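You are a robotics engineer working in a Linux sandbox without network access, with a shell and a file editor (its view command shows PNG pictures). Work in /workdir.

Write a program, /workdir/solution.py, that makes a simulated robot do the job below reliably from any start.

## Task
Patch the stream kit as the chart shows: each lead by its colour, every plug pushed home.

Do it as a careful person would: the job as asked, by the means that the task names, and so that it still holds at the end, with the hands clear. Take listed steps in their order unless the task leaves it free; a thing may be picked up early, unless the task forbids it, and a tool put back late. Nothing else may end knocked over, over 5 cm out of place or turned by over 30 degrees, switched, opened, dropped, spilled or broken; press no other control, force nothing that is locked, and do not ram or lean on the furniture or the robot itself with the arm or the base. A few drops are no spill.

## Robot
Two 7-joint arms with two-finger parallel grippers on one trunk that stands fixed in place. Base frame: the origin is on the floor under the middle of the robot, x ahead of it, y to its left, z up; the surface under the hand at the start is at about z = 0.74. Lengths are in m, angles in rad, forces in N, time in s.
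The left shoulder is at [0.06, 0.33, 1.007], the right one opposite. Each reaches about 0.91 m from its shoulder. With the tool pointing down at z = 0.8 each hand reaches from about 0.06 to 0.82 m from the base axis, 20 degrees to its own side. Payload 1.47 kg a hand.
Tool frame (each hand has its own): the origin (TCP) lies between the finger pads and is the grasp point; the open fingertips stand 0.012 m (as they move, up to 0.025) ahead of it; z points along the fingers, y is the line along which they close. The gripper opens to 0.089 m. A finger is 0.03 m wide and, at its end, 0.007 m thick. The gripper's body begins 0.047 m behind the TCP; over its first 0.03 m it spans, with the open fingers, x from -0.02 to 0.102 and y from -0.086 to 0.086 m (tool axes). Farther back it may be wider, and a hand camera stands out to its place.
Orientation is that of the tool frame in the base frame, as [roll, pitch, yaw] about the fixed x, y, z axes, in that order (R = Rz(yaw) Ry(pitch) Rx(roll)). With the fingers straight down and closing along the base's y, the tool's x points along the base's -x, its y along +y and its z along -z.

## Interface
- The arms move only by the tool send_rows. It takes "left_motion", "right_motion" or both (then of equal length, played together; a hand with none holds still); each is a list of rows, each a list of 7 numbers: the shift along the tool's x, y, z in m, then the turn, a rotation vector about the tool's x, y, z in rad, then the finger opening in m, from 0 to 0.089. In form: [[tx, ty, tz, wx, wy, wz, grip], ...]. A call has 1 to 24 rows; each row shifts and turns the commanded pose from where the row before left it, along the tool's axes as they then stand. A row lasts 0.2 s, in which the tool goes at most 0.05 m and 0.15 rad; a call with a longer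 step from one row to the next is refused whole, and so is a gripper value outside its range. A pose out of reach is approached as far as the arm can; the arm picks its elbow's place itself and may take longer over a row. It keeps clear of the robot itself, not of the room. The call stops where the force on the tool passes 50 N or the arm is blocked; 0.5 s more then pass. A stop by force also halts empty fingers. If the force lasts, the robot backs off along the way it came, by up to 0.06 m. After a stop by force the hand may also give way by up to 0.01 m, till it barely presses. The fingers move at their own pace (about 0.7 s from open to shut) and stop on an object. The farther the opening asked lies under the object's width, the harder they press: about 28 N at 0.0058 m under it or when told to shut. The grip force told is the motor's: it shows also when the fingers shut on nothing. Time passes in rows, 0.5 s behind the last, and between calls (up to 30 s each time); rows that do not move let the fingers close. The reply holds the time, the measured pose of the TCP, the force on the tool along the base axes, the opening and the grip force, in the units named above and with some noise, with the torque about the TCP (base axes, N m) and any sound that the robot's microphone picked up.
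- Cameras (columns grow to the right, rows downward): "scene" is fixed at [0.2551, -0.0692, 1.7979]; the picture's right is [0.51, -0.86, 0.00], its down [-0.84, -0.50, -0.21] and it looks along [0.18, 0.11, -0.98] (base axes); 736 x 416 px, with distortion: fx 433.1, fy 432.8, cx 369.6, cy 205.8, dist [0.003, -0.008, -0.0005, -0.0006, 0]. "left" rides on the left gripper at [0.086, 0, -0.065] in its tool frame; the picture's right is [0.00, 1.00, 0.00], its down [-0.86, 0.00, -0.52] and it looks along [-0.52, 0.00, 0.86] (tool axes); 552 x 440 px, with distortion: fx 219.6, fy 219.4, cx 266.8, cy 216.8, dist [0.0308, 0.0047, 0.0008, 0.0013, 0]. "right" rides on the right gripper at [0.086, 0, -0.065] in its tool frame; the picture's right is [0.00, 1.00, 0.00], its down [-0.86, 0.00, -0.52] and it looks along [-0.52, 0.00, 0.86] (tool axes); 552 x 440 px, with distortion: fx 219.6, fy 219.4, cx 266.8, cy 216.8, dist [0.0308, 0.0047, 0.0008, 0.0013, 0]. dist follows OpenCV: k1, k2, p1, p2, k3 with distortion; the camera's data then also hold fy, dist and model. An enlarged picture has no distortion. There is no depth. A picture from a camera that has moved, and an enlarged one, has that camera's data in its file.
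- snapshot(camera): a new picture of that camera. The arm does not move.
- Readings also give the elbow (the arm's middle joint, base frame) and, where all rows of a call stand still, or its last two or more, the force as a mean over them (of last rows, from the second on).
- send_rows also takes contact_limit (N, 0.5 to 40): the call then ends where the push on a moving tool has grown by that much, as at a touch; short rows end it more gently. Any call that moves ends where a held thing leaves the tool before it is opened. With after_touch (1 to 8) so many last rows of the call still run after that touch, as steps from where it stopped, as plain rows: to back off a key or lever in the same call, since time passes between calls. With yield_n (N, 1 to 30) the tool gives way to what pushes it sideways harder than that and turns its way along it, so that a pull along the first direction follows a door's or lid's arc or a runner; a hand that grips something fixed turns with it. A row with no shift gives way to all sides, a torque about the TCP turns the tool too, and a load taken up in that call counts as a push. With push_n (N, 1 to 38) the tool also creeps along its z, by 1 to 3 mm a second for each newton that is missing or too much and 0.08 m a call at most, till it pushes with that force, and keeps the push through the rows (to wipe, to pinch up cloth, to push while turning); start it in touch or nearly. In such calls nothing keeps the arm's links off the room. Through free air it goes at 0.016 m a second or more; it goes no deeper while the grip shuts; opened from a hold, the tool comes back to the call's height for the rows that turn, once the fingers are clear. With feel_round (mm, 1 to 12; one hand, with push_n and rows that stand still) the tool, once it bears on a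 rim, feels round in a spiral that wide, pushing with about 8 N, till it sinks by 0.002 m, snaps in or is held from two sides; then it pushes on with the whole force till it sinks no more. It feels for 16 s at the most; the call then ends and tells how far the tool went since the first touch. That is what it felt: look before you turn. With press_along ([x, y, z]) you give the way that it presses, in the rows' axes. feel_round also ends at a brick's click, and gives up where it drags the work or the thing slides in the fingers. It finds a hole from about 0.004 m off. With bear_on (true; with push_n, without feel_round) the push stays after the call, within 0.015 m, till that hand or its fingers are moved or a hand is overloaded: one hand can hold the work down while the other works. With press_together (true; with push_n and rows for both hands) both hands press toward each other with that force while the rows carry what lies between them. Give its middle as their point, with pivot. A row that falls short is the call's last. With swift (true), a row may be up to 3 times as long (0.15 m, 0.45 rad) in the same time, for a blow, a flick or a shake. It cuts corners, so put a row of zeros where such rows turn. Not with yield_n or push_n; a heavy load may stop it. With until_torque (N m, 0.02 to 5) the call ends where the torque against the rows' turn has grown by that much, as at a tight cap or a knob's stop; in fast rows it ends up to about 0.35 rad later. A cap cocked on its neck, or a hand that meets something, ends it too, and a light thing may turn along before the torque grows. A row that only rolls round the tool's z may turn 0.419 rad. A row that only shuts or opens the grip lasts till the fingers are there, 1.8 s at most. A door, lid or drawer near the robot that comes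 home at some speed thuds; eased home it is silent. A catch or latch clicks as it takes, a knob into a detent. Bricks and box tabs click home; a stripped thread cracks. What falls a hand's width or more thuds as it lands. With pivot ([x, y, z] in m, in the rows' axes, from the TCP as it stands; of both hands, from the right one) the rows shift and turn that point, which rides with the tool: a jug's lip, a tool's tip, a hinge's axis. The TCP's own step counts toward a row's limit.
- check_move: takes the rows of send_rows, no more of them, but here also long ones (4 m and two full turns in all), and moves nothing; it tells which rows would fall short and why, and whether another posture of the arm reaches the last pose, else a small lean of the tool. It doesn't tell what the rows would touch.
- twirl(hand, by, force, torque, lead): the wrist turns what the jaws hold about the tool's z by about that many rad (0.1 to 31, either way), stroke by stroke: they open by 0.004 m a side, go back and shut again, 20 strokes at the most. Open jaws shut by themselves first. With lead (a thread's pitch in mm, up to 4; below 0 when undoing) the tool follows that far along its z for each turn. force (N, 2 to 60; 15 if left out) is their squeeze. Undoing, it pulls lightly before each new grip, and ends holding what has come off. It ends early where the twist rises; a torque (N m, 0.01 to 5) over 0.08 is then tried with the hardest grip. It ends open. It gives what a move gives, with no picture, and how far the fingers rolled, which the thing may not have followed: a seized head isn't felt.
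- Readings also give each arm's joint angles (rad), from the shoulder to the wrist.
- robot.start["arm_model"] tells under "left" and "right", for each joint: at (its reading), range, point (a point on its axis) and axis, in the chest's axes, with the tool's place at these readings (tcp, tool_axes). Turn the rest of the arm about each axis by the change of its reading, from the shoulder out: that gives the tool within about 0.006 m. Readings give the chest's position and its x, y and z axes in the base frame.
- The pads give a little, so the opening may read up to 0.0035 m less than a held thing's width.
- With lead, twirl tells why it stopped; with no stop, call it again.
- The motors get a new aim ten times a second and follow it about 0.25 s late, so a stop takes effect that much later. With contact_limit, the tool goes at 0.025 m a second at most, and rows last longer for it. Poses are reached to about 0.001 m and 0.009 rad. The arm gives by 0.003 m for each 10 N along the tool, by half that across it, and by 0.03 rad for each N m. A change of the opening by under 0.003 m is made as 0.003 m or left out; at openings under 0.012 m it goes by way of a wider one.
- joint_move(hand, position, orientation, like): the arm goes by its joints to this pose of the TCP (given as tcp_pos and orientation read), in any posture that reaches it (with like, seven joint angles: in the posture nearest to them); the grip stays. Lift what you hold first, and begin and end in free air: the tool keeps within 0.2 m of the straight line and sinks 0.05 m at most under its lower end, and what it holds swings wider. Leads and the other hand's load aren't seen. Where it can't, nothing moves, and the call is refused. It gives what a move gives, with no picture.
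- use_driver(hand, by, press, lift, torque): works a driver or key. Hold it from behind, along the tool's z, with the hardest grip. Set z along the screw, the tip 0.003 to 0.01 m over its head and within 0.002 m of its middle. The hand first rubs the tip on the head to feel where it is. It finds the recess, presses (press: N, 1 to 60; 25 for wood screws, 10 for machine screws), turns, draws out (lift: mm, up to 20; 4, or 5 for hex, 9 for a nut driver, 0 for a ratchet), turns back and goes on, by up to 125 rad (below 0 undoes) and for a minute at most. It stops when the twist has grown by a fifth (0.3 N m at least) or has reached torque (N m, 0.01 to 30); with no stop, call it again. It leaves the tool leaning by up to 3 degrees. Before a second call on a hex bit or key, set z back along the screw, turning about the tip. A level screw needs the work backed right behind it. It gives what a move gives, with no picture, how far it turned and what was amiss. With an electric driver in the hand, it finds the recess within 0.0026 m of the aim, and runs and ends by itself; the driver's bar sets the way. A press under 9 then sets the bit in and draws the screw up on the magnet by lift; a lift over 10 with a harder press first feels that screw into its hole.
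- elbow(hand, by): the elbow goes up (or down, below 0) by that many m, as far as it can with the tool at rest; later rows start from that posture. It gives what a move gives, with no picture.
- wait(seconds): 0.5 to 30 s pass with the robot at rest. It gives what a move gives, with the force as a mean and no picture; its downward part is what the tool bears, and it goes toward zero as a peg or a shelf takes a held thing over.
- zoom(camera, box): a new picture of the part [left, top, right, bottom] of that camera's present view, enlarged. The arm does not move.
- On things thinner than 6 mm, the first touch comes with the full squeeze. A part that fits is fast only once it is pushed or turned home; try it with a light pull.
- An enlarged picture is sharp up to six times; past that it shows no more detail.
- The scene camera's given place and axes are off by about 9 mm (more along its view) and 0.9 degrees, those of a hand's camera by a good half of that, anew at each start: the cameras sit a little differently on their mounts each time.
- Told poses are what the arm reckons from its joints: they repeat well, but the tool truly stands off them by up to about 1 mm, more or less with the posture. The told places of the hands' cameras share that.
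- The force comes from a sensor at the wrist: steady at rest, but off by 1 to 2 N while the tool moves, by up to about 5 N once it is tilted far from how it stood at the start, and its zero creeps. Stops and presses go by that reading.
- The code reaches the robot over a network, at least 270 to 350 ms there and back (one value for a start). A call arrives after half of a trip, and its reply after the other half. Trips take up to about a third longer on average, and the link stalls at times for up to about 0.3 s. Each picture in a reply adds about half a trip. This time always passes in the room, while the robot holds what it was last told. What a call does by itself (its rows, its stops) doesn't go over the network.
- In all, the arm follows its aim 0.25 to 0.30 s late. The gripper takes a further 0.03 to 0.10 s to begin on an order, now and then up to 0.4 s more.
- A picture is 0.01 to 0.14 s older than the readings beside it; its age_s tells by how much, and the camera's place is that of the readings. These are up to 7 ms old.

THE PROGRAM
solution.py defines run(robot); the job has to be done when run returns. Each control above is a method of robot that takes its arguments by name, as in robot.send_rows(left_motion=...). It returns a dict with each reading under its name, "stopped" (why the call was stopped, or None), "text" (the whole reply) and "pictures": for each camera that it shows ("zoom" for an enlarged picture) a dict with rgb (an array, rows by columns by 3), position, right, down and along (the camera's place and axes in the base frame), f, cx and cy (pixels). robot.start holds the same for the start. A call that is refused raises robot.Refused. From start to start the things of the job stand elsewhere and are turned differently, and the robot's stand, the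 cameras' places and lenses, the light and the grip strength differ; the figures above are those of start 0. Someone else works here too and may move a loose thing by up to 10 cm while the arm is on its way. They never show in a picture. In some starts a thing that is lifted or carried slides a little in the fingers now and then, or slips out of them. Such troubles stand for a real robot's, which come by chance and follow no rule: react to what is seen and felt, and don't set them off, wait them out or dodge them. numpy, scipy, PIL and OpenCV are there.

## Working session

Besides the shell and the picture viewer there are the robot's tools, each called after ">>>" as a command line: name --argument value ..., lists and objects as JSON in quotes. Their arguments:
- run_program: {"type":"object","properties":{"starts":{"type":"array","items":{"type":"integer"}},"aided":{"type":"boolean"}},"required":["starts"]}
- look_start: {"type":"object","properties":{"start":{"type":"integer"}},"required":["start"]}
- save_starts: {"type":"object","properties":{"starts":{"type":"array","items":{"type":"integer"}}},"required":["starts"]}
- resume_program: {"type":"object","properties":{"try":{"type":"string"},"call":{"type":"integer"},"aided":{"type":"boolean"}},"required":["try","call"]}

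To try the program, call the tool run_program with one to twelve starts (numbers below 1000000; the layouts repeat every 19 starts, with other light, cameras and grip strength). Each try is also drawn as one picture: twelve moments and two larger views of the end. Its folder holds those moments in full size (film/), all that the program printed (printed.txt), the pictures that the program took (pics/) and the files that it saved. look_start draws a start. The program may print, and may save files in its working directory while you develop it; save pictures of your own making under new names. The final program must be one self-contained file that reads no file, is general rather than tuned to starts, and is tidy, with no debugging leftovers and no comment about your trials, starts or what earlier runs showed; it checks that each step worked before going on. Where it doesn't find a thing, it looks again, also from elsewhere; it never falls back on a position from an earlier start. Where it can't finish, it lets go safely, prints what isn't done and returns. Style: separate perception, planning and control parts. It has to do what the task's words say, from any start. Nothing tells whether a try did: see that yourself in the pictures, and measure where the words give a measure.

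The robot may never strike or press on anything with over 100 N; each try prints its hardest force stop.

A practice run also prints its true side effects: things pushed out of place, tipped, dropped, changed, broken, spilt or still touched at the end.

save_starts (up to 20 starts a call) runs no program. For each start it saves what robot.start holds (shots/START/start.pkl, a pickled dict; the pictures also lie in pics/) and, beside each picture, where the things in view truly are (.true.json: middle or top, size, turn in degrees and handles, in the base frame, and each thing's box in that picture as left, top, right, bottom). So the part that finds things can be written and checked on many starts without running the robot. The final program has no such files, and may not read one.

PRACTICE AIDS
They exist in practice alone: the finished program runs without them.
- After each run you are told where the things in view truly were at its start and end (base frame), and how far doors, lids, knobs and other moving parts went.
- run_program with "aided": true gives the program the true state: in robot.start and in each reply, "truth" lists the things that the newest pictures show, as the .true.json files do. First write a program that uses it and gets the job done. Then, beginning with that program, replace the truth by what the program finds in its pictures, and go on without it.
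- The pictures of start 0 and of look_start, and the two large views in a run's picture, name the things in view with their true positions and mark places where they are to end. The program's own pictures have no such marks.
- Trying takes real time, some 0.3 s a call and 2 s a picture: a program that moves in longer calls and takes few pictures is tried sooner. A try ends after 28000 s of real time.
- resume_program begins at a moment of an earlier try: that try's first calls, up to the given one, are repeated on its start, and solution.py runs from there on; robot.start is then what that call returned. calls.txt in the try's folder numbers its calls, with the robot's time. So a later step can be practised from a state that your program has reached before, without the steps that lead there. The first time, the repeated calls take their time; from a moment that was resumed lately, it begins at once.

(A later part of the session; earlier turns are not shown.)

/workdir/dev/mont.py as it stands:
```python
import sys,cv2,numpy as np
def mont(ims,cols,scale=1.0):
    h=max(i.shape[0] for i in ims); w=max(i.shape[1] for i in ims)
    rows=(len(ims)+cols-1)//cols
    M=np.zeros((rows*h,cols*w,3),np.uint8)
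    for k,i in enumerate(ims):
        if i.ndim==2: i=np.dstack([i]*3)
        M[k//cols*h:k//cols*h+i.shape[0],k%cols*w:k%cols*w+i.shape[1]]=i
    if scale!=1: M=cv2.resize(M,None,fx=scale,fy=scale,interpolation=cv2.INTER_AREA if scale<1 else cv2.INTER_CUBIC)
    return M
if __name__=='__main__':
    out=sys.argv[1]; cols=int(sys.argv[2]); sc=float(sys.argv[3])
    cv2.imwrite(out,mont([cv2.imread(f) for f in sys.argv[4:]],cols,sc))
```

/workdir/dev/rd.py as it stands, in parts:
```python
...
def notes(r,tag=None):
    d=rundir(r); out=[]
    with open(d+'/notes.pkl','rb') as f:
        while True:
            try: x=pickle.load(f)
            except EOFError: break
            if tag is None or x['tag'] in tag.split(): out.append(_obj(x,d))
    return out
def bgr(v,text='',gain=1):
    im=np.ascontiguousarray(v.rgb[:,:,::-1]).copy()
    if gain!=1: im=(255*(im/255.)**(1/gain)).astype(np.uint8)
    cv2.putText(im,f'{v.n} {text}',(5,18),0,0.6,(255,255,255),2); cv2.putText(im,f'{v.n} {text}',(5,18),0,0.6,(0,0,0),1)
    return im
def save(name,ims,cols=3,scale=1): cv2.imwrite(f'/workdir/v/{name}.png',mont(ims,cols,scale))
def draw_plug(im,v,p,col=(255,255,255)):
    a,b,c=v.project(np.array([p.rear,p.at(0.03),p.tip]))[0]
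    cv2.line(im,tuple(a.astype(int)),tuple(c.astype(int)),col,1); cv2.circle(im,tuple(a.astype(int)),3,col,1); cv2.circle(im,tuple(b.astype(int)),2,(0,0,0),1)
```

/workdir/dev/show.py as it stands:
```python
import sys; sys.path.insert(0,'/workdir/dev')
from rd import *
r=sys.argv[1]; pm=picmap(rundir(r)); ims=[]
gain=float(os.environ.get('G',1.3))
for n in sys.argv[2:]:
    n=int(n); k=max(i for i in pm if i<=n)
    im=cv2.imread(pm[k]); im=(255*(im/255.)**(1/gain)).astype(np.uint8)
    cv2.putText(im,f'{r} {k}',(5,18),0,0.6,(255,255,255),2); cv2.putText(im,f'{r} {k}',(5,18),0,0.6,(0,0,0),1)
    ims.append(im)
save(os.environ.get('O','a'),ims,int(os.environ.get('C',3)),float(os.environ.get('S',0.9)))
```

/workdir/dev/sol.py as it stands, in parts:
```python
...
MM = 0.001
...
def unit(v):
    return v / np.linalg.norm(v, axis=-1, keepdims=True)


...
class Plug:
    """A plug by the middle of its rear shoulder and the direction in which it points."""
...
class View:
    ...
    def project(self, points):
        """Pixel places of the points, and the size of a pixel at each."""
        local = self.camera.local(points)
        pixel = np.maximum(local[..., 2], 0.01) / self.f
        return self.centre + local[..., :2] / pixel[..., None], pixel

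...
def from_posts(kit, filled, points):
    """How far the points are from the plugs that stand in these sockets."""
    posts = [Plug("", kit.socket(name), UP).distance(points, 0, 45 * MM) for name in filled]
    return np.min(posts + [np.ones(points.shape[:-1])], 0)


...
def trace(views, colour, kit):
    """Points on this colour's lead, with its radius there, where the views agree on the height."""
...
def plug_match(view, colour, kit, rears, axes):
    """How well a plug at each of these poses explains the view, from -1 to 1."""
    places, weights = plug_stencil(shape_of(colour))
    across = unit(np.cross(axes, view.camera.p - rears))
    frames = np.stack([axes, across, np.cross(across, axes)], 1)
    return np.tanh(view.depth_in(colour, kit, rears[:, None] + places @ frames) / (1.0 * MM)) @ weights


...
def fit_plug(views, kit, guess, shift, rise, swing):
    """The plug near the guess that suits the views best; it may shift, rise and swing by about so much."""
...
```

View /workdir/v/a.png

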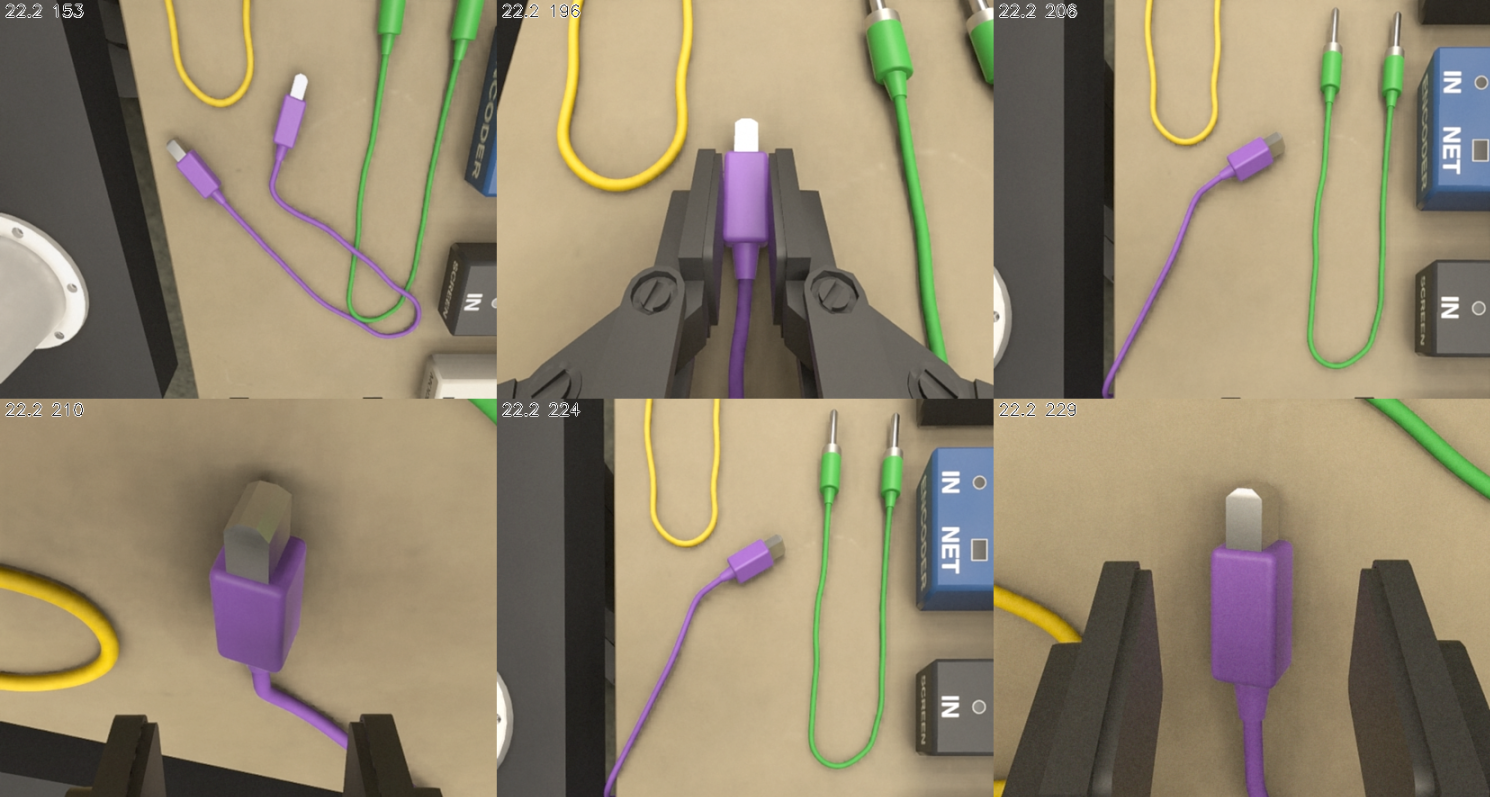

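View /workdir/v/b.png

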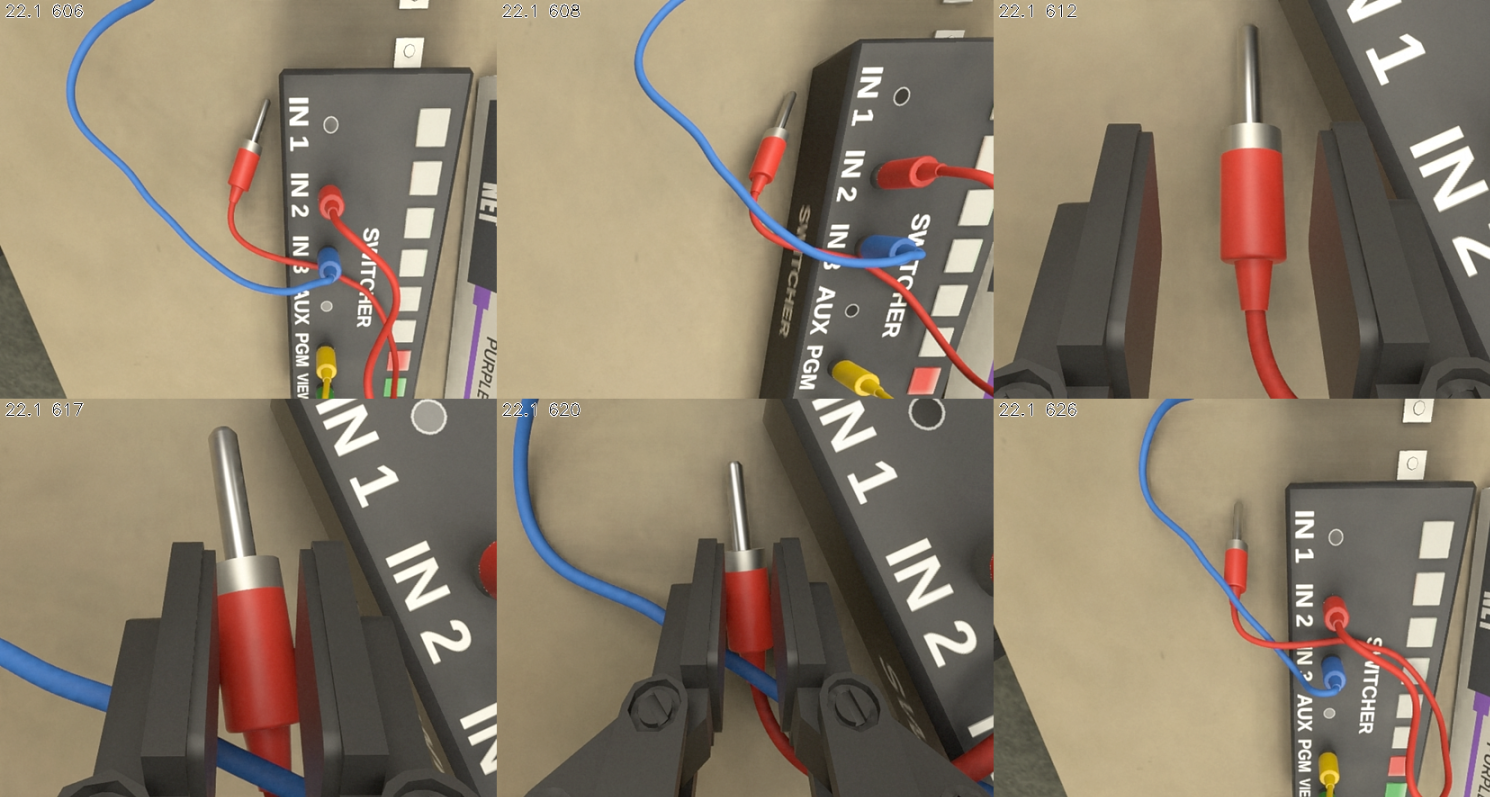

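```bash
cd /workdir; ls shots | tr '\n' ' '; ls shots/1 shots/1/pics; python3 - <<'E'
import json,glob
t=json.load(open(glob.glob('/workdir/shots/1/pics/*scene*.true.json')[0]))
print(t if isinstance(t,dict) and len(str(t))<300 else str(t)[:1500])
E
ls dev v | tr '\n' ' '
```

```text
0 1 10 11 12 13 14 15 16 17 18 2 3 4 5 6 7 8 9 shots/1:
pics
start.pkl

shots/1/pics:
000_left.json
000_left.png
000_left.true.json
000_right.json
000_right.png
000_right.true.json
000_scene.json
000_scene.png
000_scene.true.json
{'time_s': 0.0, 'things': [{'name': 'red lead', 'centre': [0.518, 0.044, 0.743], 'corners': [[0.576, 0.039, 0.742], [0.493, 0.136, 0.747], [0.461, 0.019, 0.742], [0.559, -0.016, 0.742]], 'top_z': 0.747, 'box': [359, 204, 419, 243]}, {'name': 'red plug', 'centre': [0.509, 0.165, 0.747], 'size': [0.015, 0.015, 0.07], 'yaw': -22.0, 'tilt': 90, 'foot_top_z': [0.74, 0.755], 'box': [366, 191, 379, 206]}, {'name': 'red plug', 'centre': [0.55, 0.143, 0.747], 'size': [0.015, 0.015, 0.07], 'yaw': -14.0, 'tilt': 90, 'foot_top_z': [0.74, 0.755], 'box': [385, 194, 397, 209]}, {'name': 'blue lead', 'centre': [0.495, 0.474, 0.743], 'corners': [[0.564, 0.421, 0.742], [0.447, 0.574, 0.747], [0.435, 0.534, 0.747], [0.539, 0.397, 0.742]], 'top_z': 0.747, 'box': [328, 138, 378, 161]}, {'name': 'blue plug', 'centre': [0.404, 0.546, 0.747], 'size': [0.015, 0.015, 0.07], 'yaw': 74.0, 'tilt': 90, 'foot_top_z': [0.74, 0.755], 'box': [306, 140, 329, 145]}, {'name': 'blue plug', 'centre': [0.427, 0.6, 0.747], 'size': [0.015, 0.015, 0.07], 'yaw': 41.0, 'tilt': 90, 'foot_top_z': [0.74, 0.755], 'box': [316, 132, 331, 140]}, {'name': 'yellow lead', 'centre': [0.427, -0.054, 0.743], 'corners': [[0.456, 0.047, 0.747], [0.411, 0.05, 0.747], [0.407, -0.14, 0.742], [0.437, -0.146, 0.742]], 'top_z': 0.747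, 'box': [334, 226, 368, 289]}, {'name': 'yellow plug', 'centre': [0.413, 0.083, 0.747], 'size': [0.015, 0.015, 0.07], 'yaw': 150.0, 'tilt': 90, 'foot_top_z': [0.74, 0.755], 'box': [332, 211, 339, 228]}, {'name'
dev: __pycache__ base.py build.sh dbg.py exp.sh geo1.py geo2.py geo3.py geo4.py held.py kin2.py log.sh mont.py plan.py purple.py rd.py show.py sock.py sol.py sub.py t1.py wrench.py  v: a.png all_scene_a.png all_scene_b.png b.png c.png 
```

```bash
cd /workdir; cat > /tmp/lay.py <<'E'
import json,glob,numpy as np
for s in range(19):
    things={}
    for f in glob.glob(f'/workdir/shots/{s}/pics/*.true.json'):
        for t in json.load(open(f))['things']:
            things[(t['name'],tuple(t['centre']))]=t
    others=sorted({k[0] for k in things if 'plug' not in k[0] and 'lead' not in k[0]})
    out=[]
    for c in ('purple','green','yellow','red','blue'):
        ps=sorted([t['centre'] for k,t in things.items() if k[0]==c+' plug'])
        L=[t for k,t in things.items() if k[0]==c+' lead']
        out.append(c[0]+':'+' '.join(f'({p[0]*1000:.0f},{p[1]*1000:.0f}'+(f',z{p[2]*1000:.0f})' if p[2]>0.749 else ')') for p in ps)+(' L%.0f'%(1000*max(x[0] for x in L[0]['corners'])) if L else ''))
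    print(s,' | '.join(out))
E
python3 /tmp/lay.py
```

```text
0 p:(336,-197) (359,-191,z752) L408 | g:(461,-130) (503,-152) L486 | y:(362,-45) (407,-48) L406 | r:(478,304) (519,283) L506 | b:(369,271) (410,288) L515
1 p:(416,-211) (462,-220) L457 | g:(502,-19) (546,-33) L535 | y:(413,83) (459,80) L456 | r:(509,165) (550,143) L576 | b:(404,546) (427,600) L564
2 p:(235,-219) (281,-223) L279 | g:(367,-134) (413,-137) L411 | y:(244,39) (290,31) L284 | r:(281,227) (328,225) L326 | b:(241,343) (284,359) L296
3 p:(339,-137) (383,-123) L442 | g:(461,32) (507,27) L504 | y:(354,181) (398,166) L388 | r:(443,292) (489,287) L486 | b:(433,536) (473,557) L527
4 p:(236,-227) (280,-241) L273 | g:(359,-60) (405,-56) L419 | y:(257,77) (303,82) L321 | r:(347,208) (387,231) L424 | b:(298,443) (339,422) L325
5 p:(390,-224) (436,-231) L432 | g:(480,-42) (524,-29) L579 | y:(389,145) (434,134) L426 | r:(517,263) (561,251) L552 | b:(426,352) (472,349) L475
6 p:(227,-182) (273,-184) L272 | g:(352,-65) (396,-52) L419 | y:(249,91) (294,86) L291 | r:(347,289) (392,281) L387 | b:(244,429) (289,418) L281
7 p:(243,-222) (281,-210) L386 | g:(363,-88) (397,-96) L392 | y:(255,-14) (291,-8) L342 | r:(322,196) (383,199) L384 | b:(315,358) (360,371) L414
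8 p:(330,-207) (376,-202) L395 | g:(452,-56) (497,-65) L490 | y:(333,78) (380,79) L383 | r:(468,185) (513,176) L507 | b:(404,365) (447,349) L435
9 p:(270,-287) (315,-269) L363 | g:(360,-159) (401,-138) L418 | y:(229,-19) (274,-17) L276 | r:(356,108) (399,124) L422 | b:(253,229) (299,227) L298
10 p:(234,-310) (278,-320) L273 | g:(340,-137) (382,-118) L425 | y:(237,-39) (283,-43) L280 | r:(340,150) (385,158) L418 | b:(307,269) (351,256) L341
11 p:(471,-146) (516,-155) L511 | g:(471,24) (514,6) L501 | y:(338,150) (382,161) L431 | r:(447,331) (492,320) L484 | b:(381,479) (419,453) L401
12 p:(300,-272) (344,-286) L336 | g:(393,-83) (438,-89) L433 | y:(317,54) (363,57) L372 | r:(378,260) (422,274) L468 | b:(309,403) (349,380) L332
13 p:(402,-286) (447,-280) L471 | g:(524,-143) (536,-117) L554 | y:(407,7) (450,22) L522 | r:(511,169) (554,184) L572 | b:(414,394) (453,417) L561
14 p:(367,-170) (412,-161) L449 | g:(463,-9) (507,-24) L497 | y:(360,132) (405,124) L399 | r:(462,313) (502,289) L485 | b:(389,481) (426,508) L445
15 p:(299,-231) (342,-248) L333 | g:(394,-73) (437,-91) L424 | y:(294,35) (337,20) L327 | r:(375,214) (421,209) L417 | b:(421,405) (464,388) L452
16 p:(285,-77) (331,-76) L335 | g:(415,33) (455,10) L438 | y:(294,87) (339,98) L410 | r:(412,344) (456,359) L472 | b:(296,505) (342,505) L342
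17 p:(304,-344) (349,-338) L373 | g:(419,-126) (462,-144) L449 | y:(288,-40) (330,-59) L317 | r:(377,186) (422,176) L415 | b:(398,391) (444,385) L439
18 p:(307,-187) (348,-166) L440 | g:(417,7) (458,-13) L444 | y:(293,36) (337,50) L400 | r:(415,221) (461,227) L465 | b:(409,543) (447,516) L427
```

View /workdir/v/all_scene_a.png

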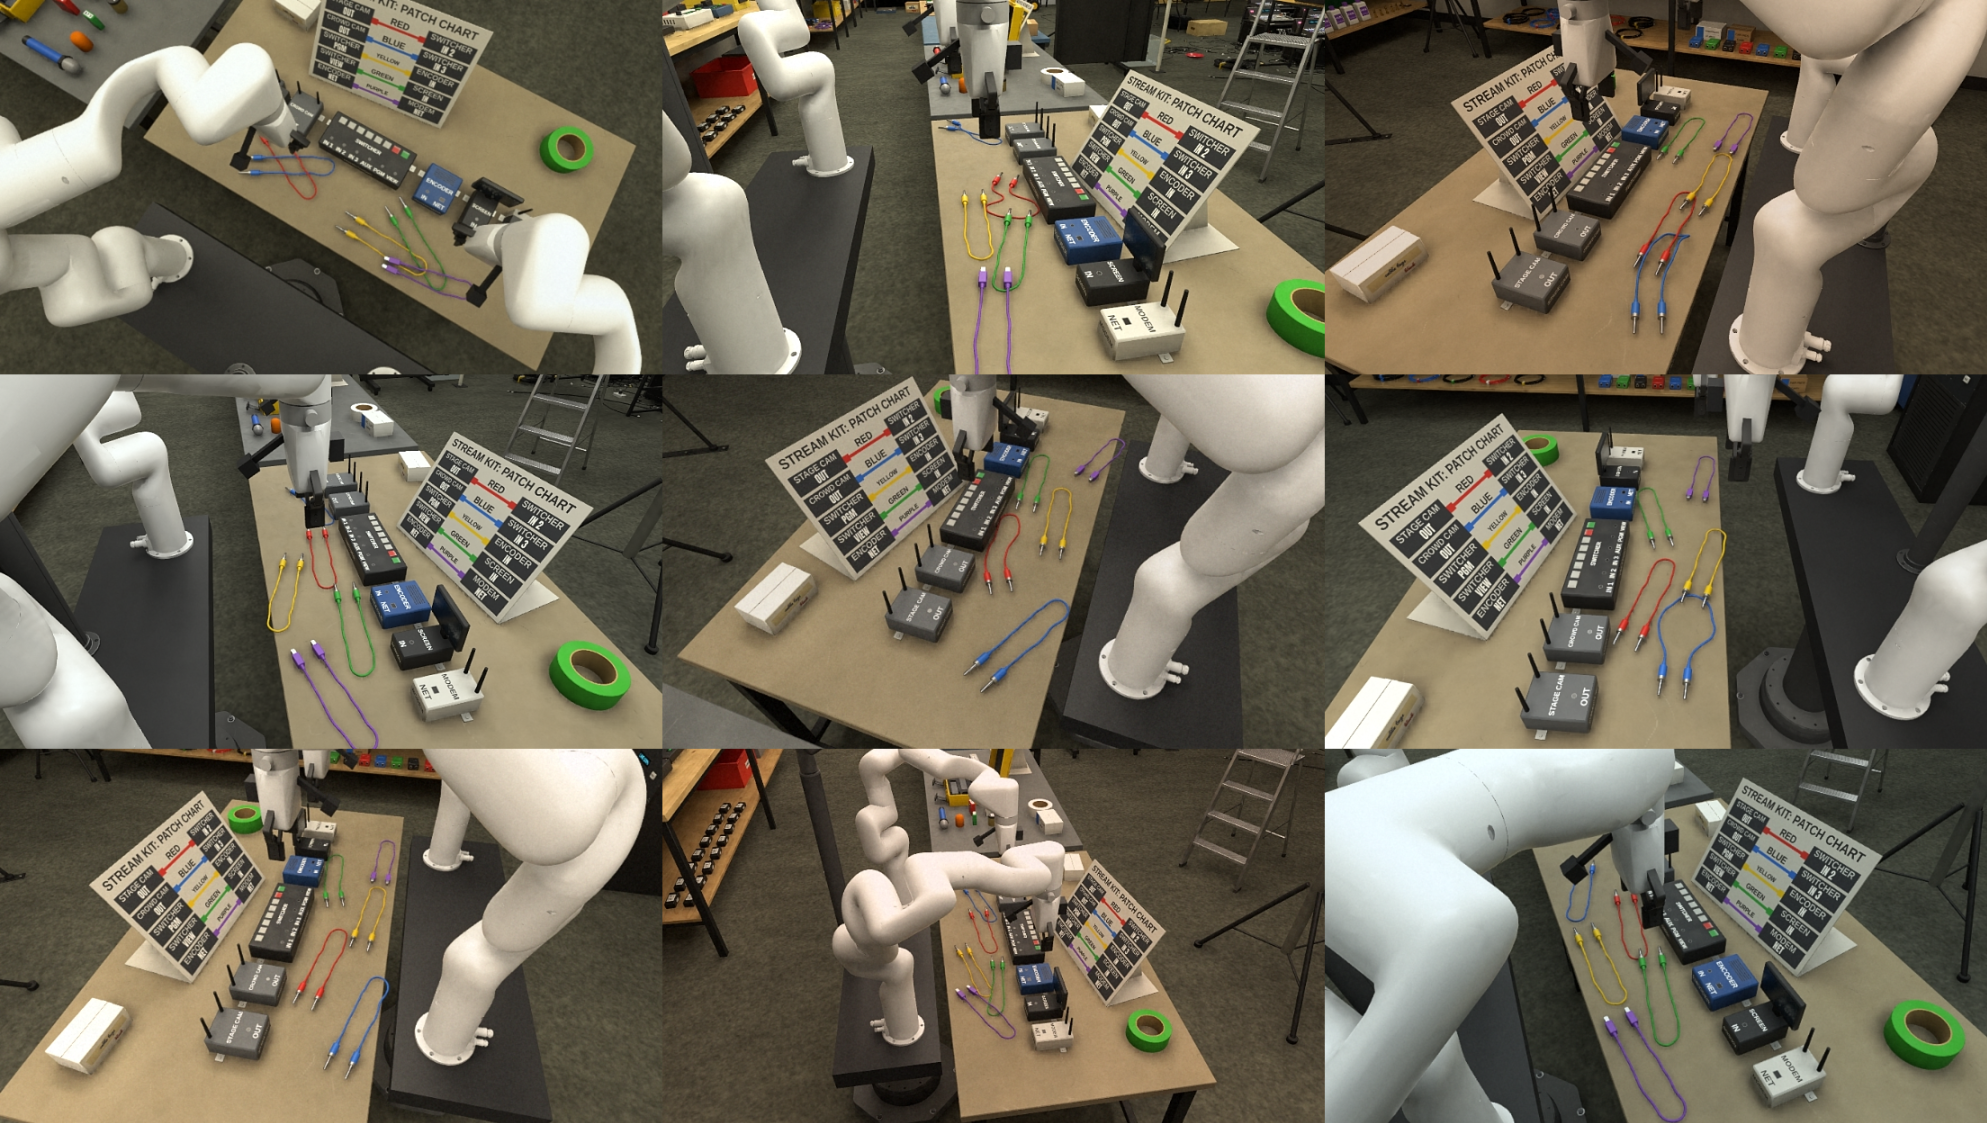

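View /workdir/v/all_scene_b.png

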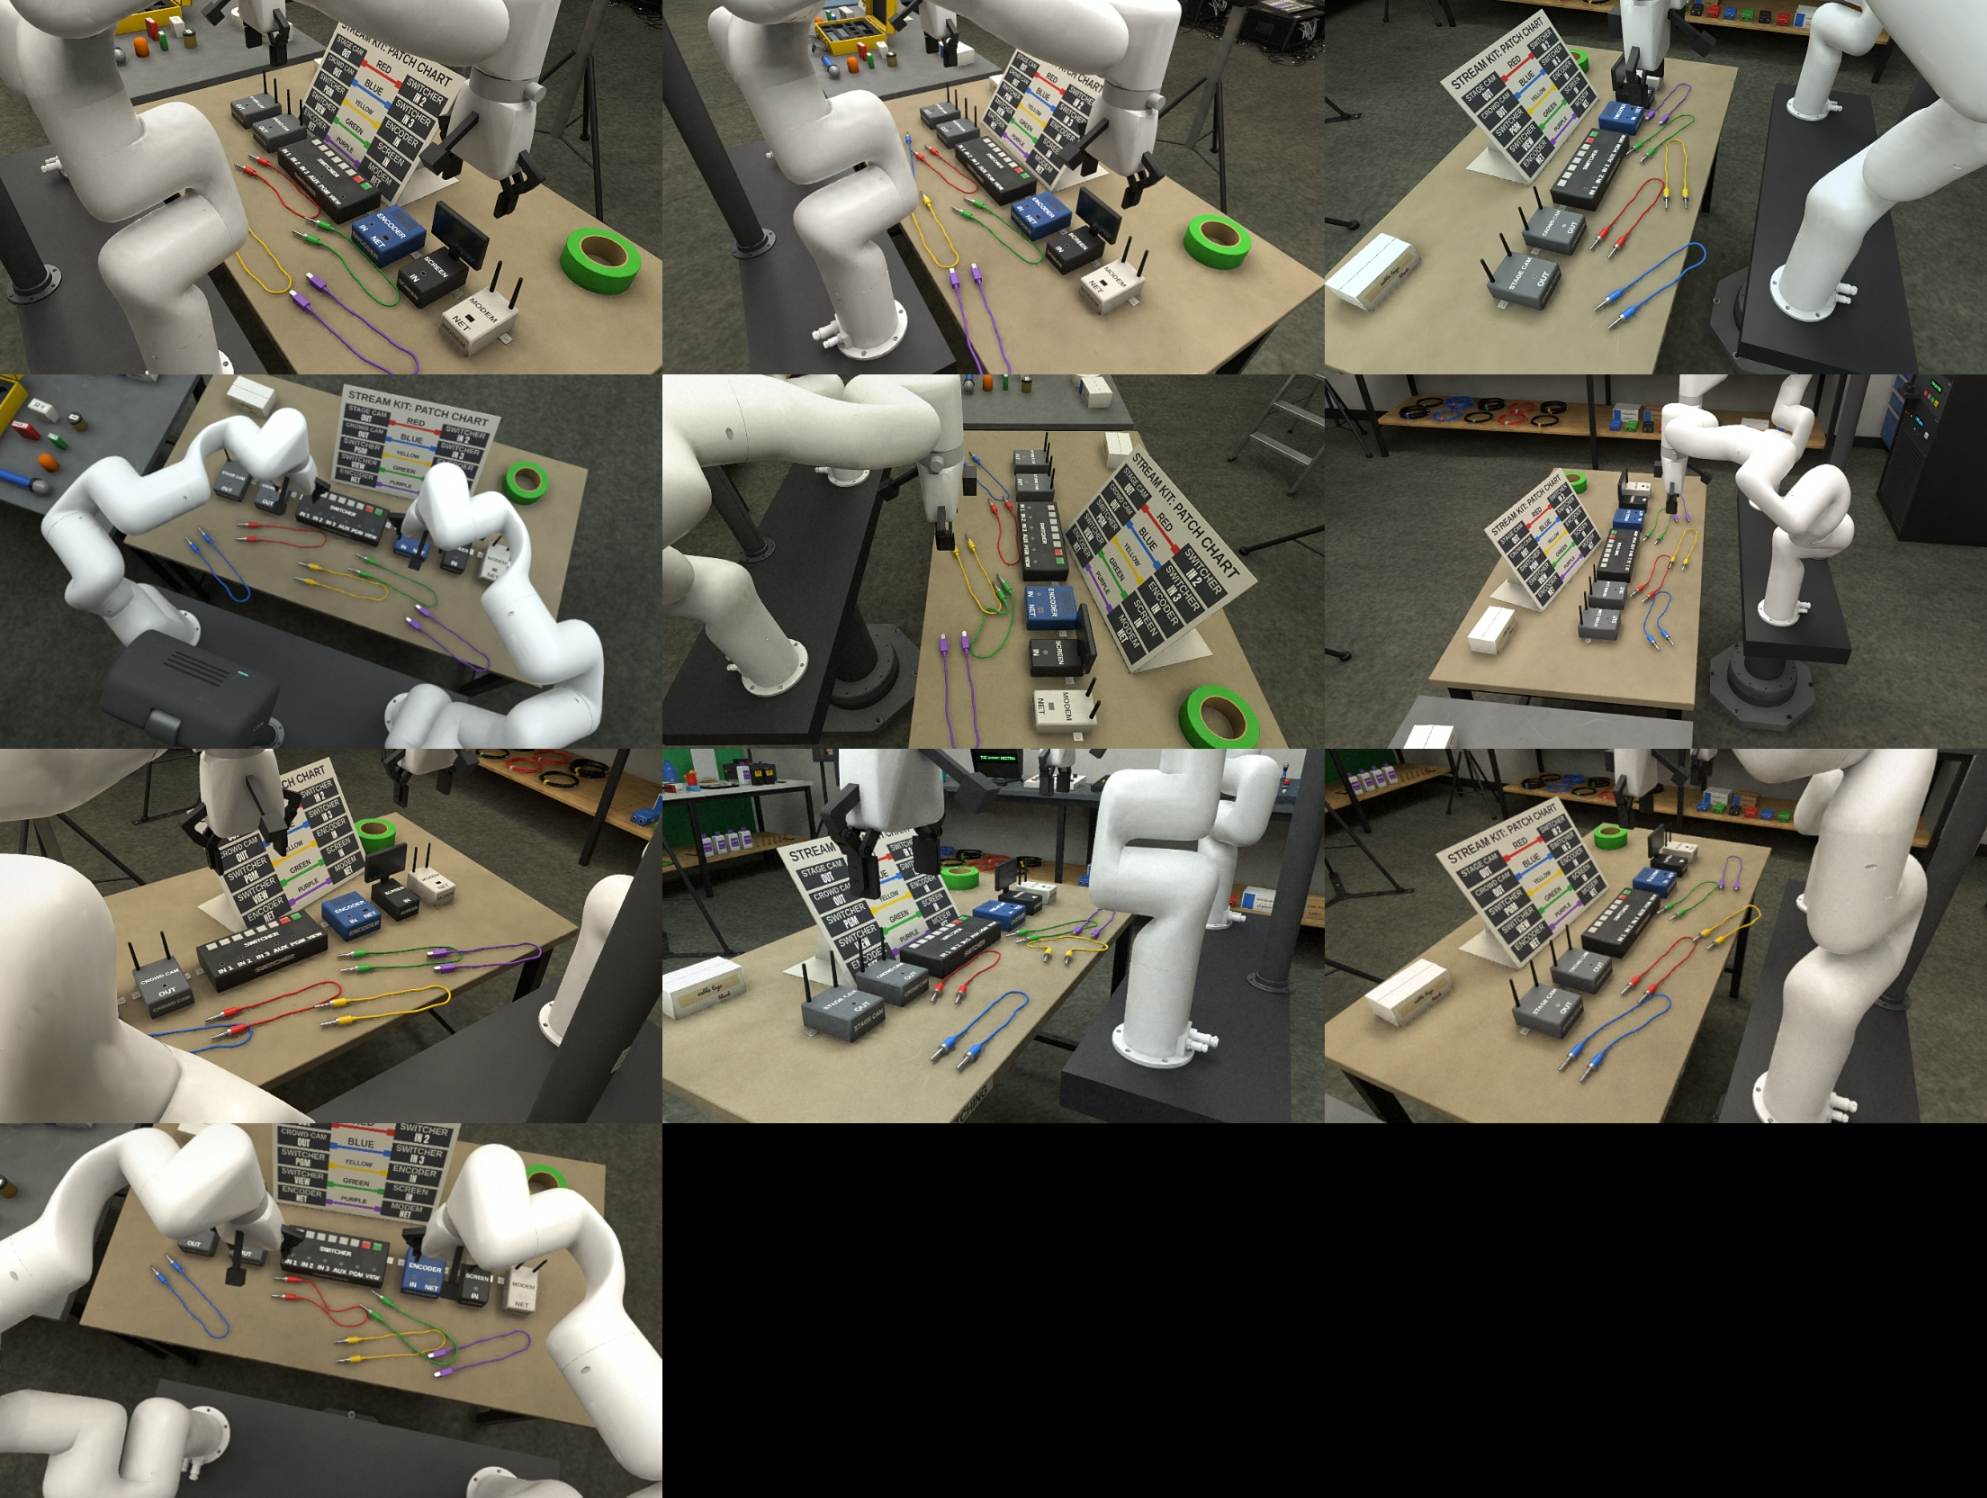

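```bash
cd /workdir; cat > dev/stops.py <<'E'
import sys; sys.path.insert(0,'/workdir/dev')
from rd import *
for r in sys.argv[1:]:
  prev=None
  for c in notes(r,'call'):
    kw=c['kw']; side=kw.get('hand') or ('left' if 'left_motion' in kw else 'right')
    if c['rep'].get('stopped') and not (kw.get('contact_limit')==4 and c['rep'][side+'_tcp_pos'][2]>0.80):
        print(r,c['n'],c['name'][:5],side[0],kw.get('contact_limit'),c['rep'][side+'_tcp_pos'],'dF',(np.array(c['rep'][side+'_ft_force'])-prev['rep'][side+'_ft_force']).round(1),'w',c['rep'][side+'_width'],c['rep']['stopped'][:130])
    prev=c
E
python3 dev/stops.py 22.1 22.2 22.3 22.4 | cut -c1-230; python3 dev/show.py 22.3 373 375 633 635 645 701
```

```text
22.1 209 send_ r None [0.6098, -0.4106, 0.8267] dF [ 0.1 -0.6  0.7] w 0.0152 stopped in row 6 (right hand): it sank and bears again, or is held from two sides; the commanded pose is now the measured one
22.1 214 send_ r None [0.6125, -0.3925, 0.8331] dF [0.4 0.5 0.3] w 0.0148 stopped in row 6 (right hand): it sank and bears again, or is held from two sides; the commanded pose is now the measured one
22.1 303 send_ r None [0.6113, -0.1473, 0.8234] dF [0.3 0.6 0.7] w 0.0152 stopped in row 6 (right hand): it sank and bears again, or is held from two sides; the commanded pose is now the measured one
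22.1 619 send_ l 4 [0.5499, 0.1347, 0.7762] dF [-0.6  0.   0.4] w 0.0152 stopped in row 3 (left hand): the force on the tool changed by as much as was asked; the commanded pose now lies on the row's line
22.2 73 send_ r None [0.4636, -0.457, 0.8317] dF [ 0.2 -0.8  0.2] w 0.0148 stopped in row 6 (right hand): it sank and bears again, or is held from two sides; the commanded pose is now the measured one
22.2 78 send_ r None [0.4632, -0.4428, 0.8357] dF [0.4 0.7 0.8] w 0.0148 stopped in row 6 (right hand): it sank and bears again, or is held from two sides; the commanded pose is now the measured one
22.2 185 send_ r None [0.463, -0.4576, 0.8298] dF [-0.7 -0.6  0.5] w 0.0151 stopped in row 6 (right hand): it sank and bears again, or is held from two sides; the commanded pose is now the measured one
22.2 190 send_ r None [0.4643, -0.4545, 0.8309] dF [ 0.5 -0.4 -0.2] w 0.0148 stopped in row 6 (right hand): it sank and bears again, or is held from two sides; the commanded pose is now the measured one
22.2 491 send_ l 7 [0.4286, -0.2632, 0.7699] dF [0.4 1.1 1.7] w 0.0036 stopped in row 1 (left hand): the force on the tool changed by as much as was asked; the commanded pose now lies on the row's line
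22.2 496 send_ l 5 [0.4304, -0.2617, 0.7951] dF [-0.3 -0.9  0.5] w 0.0164 stopped in row 2 (left hand): the force on the tool changed by as much as was asked; the commanded pose now lies on the row's line
22.2 711 send_ l 4 [0.3279, 0.2322, 0.7768] dF [ 0.3 -0.3  0.9] w 0.0148 stopped in row 3 (left hand): the force on the tool changed by as much as was asked; the commanded pose now lies on the row's line
22.2 750 send_ l None [0.4585, 0.2567, 0.8299] dF [0.  0.4 0.1] w 0.0148 stopped in row 6 (left hand): it sank and bears again, or is held from two sides; the commanded pose is now the measured one
22.3 278 send_ r None [0.5624, -0.0395, 0.8171] dF [ -2.1   1.2 -26.4] w 0.0152 stopped in row 6 (right hand): the force on the tool passed its limit at 75 N (the readings are from after the stop); the commande
22.3 279 send_ r None [0.5627, -0.0392, 0.815] dF [0.5 0.  1.9] w 0.0152 stopped in row 5 (right hand): the force on the tool passed its limit at 72 N (the readings are from after the stop); the commande
22.3 280 send_ r None [0.5637, -0.0384, 0.8139] dF [ 0.3 -1.3 -3.2] w 0.0152 stopped in row 5 (right hand): the force on the tool passed its limit at 71 N (the readings are from after the stop); the commande
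22.3 281 send_ r None [0.5647, -0.037, 0.8135] dF [0.1 0.9 2.3] w 0.0155 stopped in row 6 (right hand): the force on the tool passed its limit at 72 N (the readings are from after the stop); the commande
22.3 282 send_ r None [0.5651, -0.037, 0.8133] dF [-3.1 -2.5  1.3] w 0.0152 stopped in row 7 (right hand): the force on the tool passed its limit at 57 N (the readings are from after the stop); the commande
22.3 283 send_ r None [0.5664, -0.037, 0.814] dF [1.  1.5 0.4] w 0.0152 stopped in row 5 (right hand): the force on the tool passed its limit at 60 N (the readings are from after the stop); the commande
22.3 325 send_ r None [0.5559, -0.0657, 0.842] dF [  7.1   3.  -38.5] w 0.0109 stopped in row 6 (right hand): the held thing left the tool; the commanded pose is now the measured one
22.3 424 send_ l 4 [0.5341, -0.1058, 0.7731] dF [-0.6 -0.1  0.4] w 0.0329 stopped in row 2 (left hand): the force on the tool changed by as much as was asked; the commanded pose now lies on the row's line
22.3 463 send_ l 5 [0.5295, -0.1042, 0.7927] dF [-0.2 -1.3  1.2] w 0.0325 stopped in row 2 (left hand): the force on the tool changed by as much as was asked; the commanded pose now lies on the row's line
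22.3 499 send_ l 4 [0.5257, -0.1109, 0.774] dF [0.1 0.9 0.2] w 0.0325 stopped in row 2 (left hand): the force on the tool changed by as much as was asked; the commanded pose now lies on the row's line
22.3 642 send_ l 7 [0.524, 0.3296, 0.7651] dF [ 4.3 -1.4 -1.9] w 0.0031 stopped in row 1 (left hand): the force on the tool changed by as much as was asked; the commanded pose now lies on the row's line
22.3 644 send_ l 4 [0.5242, 0.3294, 0.765] dF [ 2.7  0.4 -1.3] w 0.0031 stopped in row 2 (left hand): the force on the tool changed by as much as was asked; the commanded pose now lies on the row's line
22.3 679 send_ l 7 [0.5211, 0.3282, 0.7699] dF [ 6.4 -4.8 -2.1] w 0.0031 stopped in row 1 (left hand): the force on the tool changed by as much as was asked; the commanded pose now lies on the row's line
22.3 681 send_ l 4 [0.5212, 0.3283, 0.7697] dF [ 2.1  1.1 -0.2] w 0.0031 stopped in row 2 (left hand): the force on the tool changed by as much as was asked; the commanded pose now lies on the row's line
22.3 976 send_ r 7 [0.5268, -0.1116, 0.8629] dF [ 8.  -0.6 -5.6] w 0.0037 stopped in row 4 (right hand): the force on the tool changed by as much as was asked; the commanded pose now lies on the row's lin
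22.3 998 send_ r 4 [0.4026, 0.0543, 0.7914] dF [1.8 0.1 1.5] w 0.0065 stopped in row 2 (right hand): the force on the tool changed by as much as was asked; the commanded pose now lies on the row's lin
22.3 1067 send_ l 4 [0.3582, 0.0182, 0.7755] dF [-0.2  0.5  0.7] w 0.0149 stopped in row 3 (left hand): the force on the tool changed by as much as was asked; the commanded pose now lies on the row's line
22.4 56 send_ r 4 [0.2738, -0.2601, 0.7664] dF [0.1 0.4 0.9] w 0.0147 stopped in row 3 (right hand): the force on the tool changed by as much as was asked; the commanded pose now lies on the row's lin
22.4 169 send_ r None [0.4463, -0.2223, 0.8254] dF [ 0.6 -0.6 -0.8] w 0.0147 stopped in row 6 (right hand): it sank and bears again, or is held from two sides; the commanded pose is now the measured one
22.4 374 send_ r 4 [0.285, 0.1653, 0.7654] dF [0.1 0.4 0.2] w 0.0063 stopped in row 3 (right hand): the force on the tool changed by as much as was asked; the commanded pose now lies on the row's lin
```

View /workdir/v/a.png

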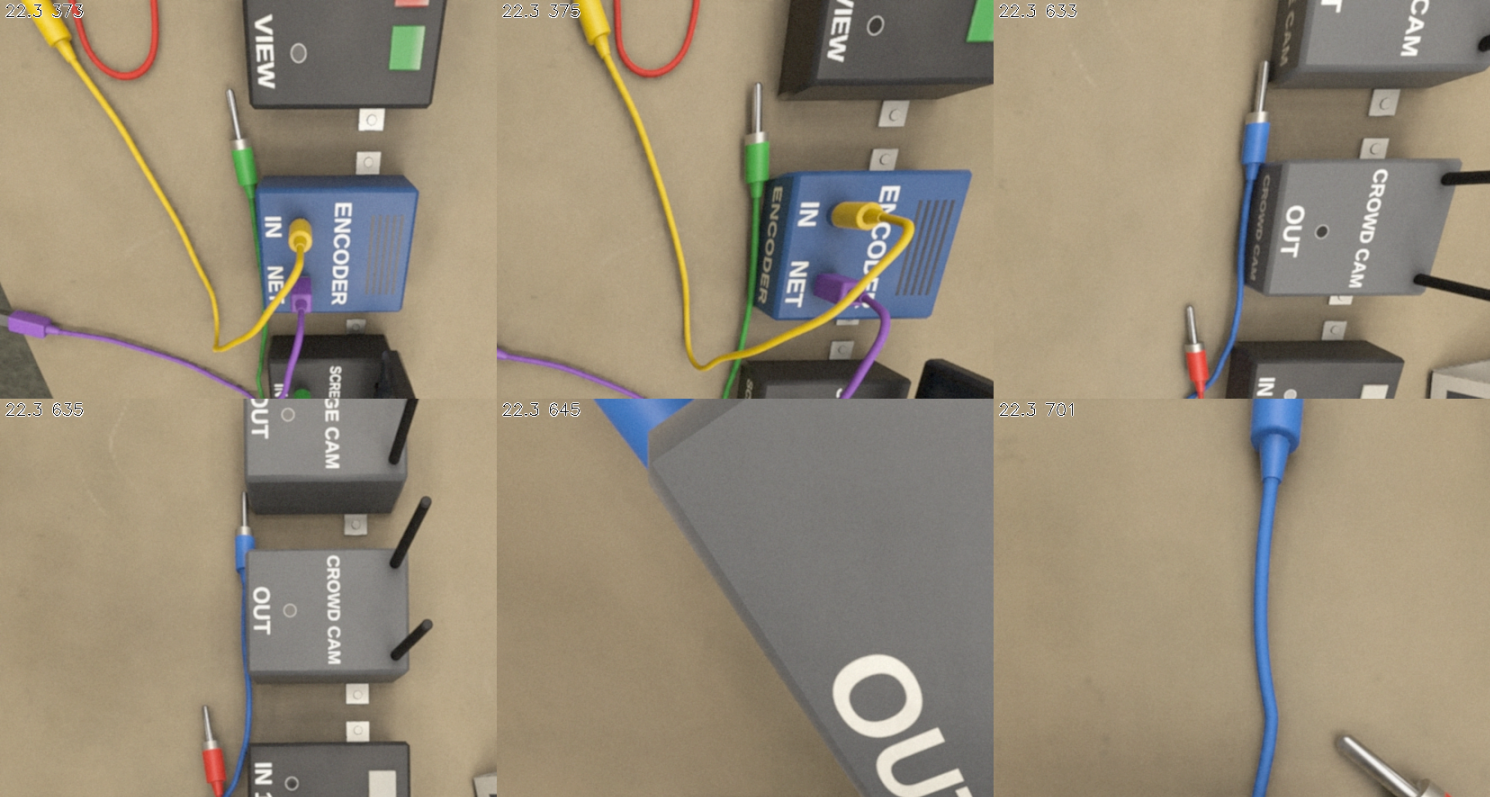

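```bash
cd /workdir; sed -n '/\[273 /,/\[288 /p' runs/022_start3/dbg.txt | cut -c1-250; cat > /tmp/t.py <<'E'
import sys; sys.path.insert(0,'/workdir/dev')
from rd import *
x=[x for x in notes('22.1','survey') if x['n']==628][0]
views,kit,filled=x['survey'].views,x['kit'],x['filled']
pts,rad=trace(views,'red',kit)
free=from_posts(kit,filled,pts)>14*MM
print(len(pts),(rad[free]>4.3*MM).sum(), pts[free][rad[free]>4.3*MM].round(3)[:30])
print([t for t in x['truth'] if t['name']=='red plug'])
g=Plug('red',np.array([0.549,0.137,0.772]),unit(np.array([0.05,0.9,-0.42])))
f=fit_plug(views,kit,g,4*MM,4*MM,0.2); print(f,[plug_match(v,'red',kit,f.rear[None],f.axis[None]) for v in views])
ims=[]
for v in views:
    im=bgr(v); draw_plug(im,v,f); ims.append(im)
    for p in v.project(pts)[0]: cv2.circle(im,tuple(p.astype(int)),1,(0,0,0),-1)
save('a',ims,3,0.9)
E
python3 /tmp/t.py
```

```text
[273  592.6]    tip [ 0.1  5.4 -7.1] [ 1.6 -2.5  4.7]
[274  595.2]          . send_ r [0.5618, -0.0399, 0.82] F [-0.6, -3.0, 13.1] w 0.0152 q [0.74, 1.14, 0.12, 0.84, -0.71, 1.85, -0.7] 
[274  595.2]    push 13 [-0.6 -3.3 12.9] -0.1 False
[275  597.2]          . send_ r [0.5619, -0.0399, 0.8199] F [-2.5, -1.7, 17.8] w 0.0149 q [0.74, 1.15, 0.11, 0.83, -0.71, 1.86, -0.71] 
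[275  597.2]    push 18 [-2.5 -2.  17.6] -0.1 False
[276  599.3]          . send_ r [0.5618, -0.0399, 0.8199] F [-1.6, -0.9, 22.5] w 0.0149 q [0.74, 1.14, 0.11, 0.84, -0.71, 1.85, -0.7] 
[276  599.3]    push 23 [-1.6 -1.2 22.3] 0.0 False
[277  601.3]          . send_ r [0.5617, -0.0399, 0.8199] F [-0.7, -0.2, 27.1] w 0.0149 q [0.74, 1.14, 0.11, 0.85, -0.71, 1.85, -0.7] 
[277  601.3]    push 28 [-0.7 -0.5 26.9] 0.0 False
[278  603.7]          . send_ r [0.5624, -0.0395, 0.8171] F [-2.8, 1.0, 0.7] w 0.0152 q [0.72, 1.12, 0.12, 0.88, -0.7, 1.82, -0.68] ['stops so far: 1, the hardest at 75 N', 'stopped in row 6 (right hand): the force on the tool passed its limit at 75 
[278  603.7]    push 33 [-2.8  0.7  0.5] -2.8 False
[279  605.4]          . send_ r [0.5627, -0.0392, 0.815] F [-2.3, 1.0, 2.6] w 0.0152 q [0.72, 1.12, 0.13, 0.87, -0.68, 1.82, -0.68] ['stops so far: 2, the hardest at 75 N', 'stopped in row 5 (right hand): the force on the tool passed its limit at 72 
[279  605.4]    push 33 [-2.3  0.7  2.4] -2.1 False
[280  607.1]          . send_ r [0.5637, -0.0384, 0.8139] F [-2.0, -0.3, -0.6] w 0.0152 q [0.71, 1.13, 0.13, 0.86, -0.68, 1.81, -0.68] ['stops so far: 3, the hardest at 75 N', 'stopped in row 5 (right hand): the force on the tool passed its limit at 
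[280  607.1]    push 33 [-2.  -0.6 -0.8] -1.1 False
[281  609.0]          . send_ r [0.5647, -0.037, 0.8135] F [-1.9, 0.6, 1.7] w 0.0155 q [0.72, 1.14, 0.12, 0.83, -0.67, 1.82, -0.67] ['stops so far: 4, the hardest at 75 N', 'stopped in row 6 (right hand): the force on the tool passed its limit at 72 
[281  609.0]    push 38 [-1.9  0.3  1.5] -0.4 False
[282  611.3]          . send_ r [0.5651, -0.037, 0.8133] F [-5.0, -1.9, 3.0] w 0.0152 q [0.72, 1.18, 0.12, 0.76, -0.65, 1.86, -0.71] ['stops so far: 5, the hardest at 75 N', 'stopped in row 7 (right hand): the force on the tool passed its limit at 57
[282  611.3]    rock 38 [-5.  -2.2  2.8] False
[283  613.1]          . send_ r [0.5664, -0.037, 0.814] F [-4.0, -0.4, 3.4] w 0.0152 q [0.71, 1.24, 0.12, 0.64, -0.63, 1.92, -0.77] ['right hand out of reach, approached as far as the arm can: row 5 (row 5: the arm is stretched; short by 0.0 m ', 'st
[283  613.1]    rock 38 [-4.  -0.7  3.2] False
[284  615.2]          . send_ r [0.5663, -0.0372, 0.8142] F [-0.2, -0.1, 1.0] w 0.0152 q [0.7, 1.21, 0.12, 0.68, -0.63, 1.9, -0.76] ['stops so far: 6, the hardest at 75 N']
[285  617.2]          . send_ r [0.5663, -0.0372, 0.8142] F [-0.3, -0.2, 0.9] w 0.0152 q [0.7, 1.21, 0.12, 0.68, -0.63, 1.9, -0.76] ['stops so far: 6, the hardest at 75 N']
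[286  618.7]          . send_ r [0.5663, -0.0373, 0.8142] F [0.0, 0.0, 0.5] w 0.022 q [0.7, 1.21, 0.12, 0.68, -0.63, 1.9, -0.76] ['stops so far: 6, the hardest at 75 N']
[287  620.5]          . send_ r [0.5651, -0.0242, 0.8245] F [0.2, 0.3, 0.1] w 0.022 q [0.78, 1.36, -0.07, 0.39, -0.48, 2.0, -0.87] ['right hand out of reach, approached as far as the arm can: row 2 (row 2: the arm is stretched; short by 0.018 ', 'sto
[288  620.5]       standing purple 0.92 [-3.2729  0.5538  6.881 ]
1 0 []
[{'name': 'red plug', 'centre': [0.612, 0.13, 0.79], 'size': [0.015, 0.015, 0.07], 'yaw': -80.0, 'tilt': 0, 'foot_top_z': [0.755, 0.825]}, {'name': 'red plug', 'centre': [0.549, 0.158, 0.763], 'size': [0.015, 0.015, 0.07], 'yaw': -82.0, 'tilt': 51, 'foot_top_z': [0.735, 0.792]}]
Plug(colour='red', rear=array([0.5474, 0.1396, 0.777 ]), axis=array([ 0.0516,  0.8253, -0.5624]), score=np.float64(0.7256749236532632)) [array([0.743]), array([0.7083])]
```

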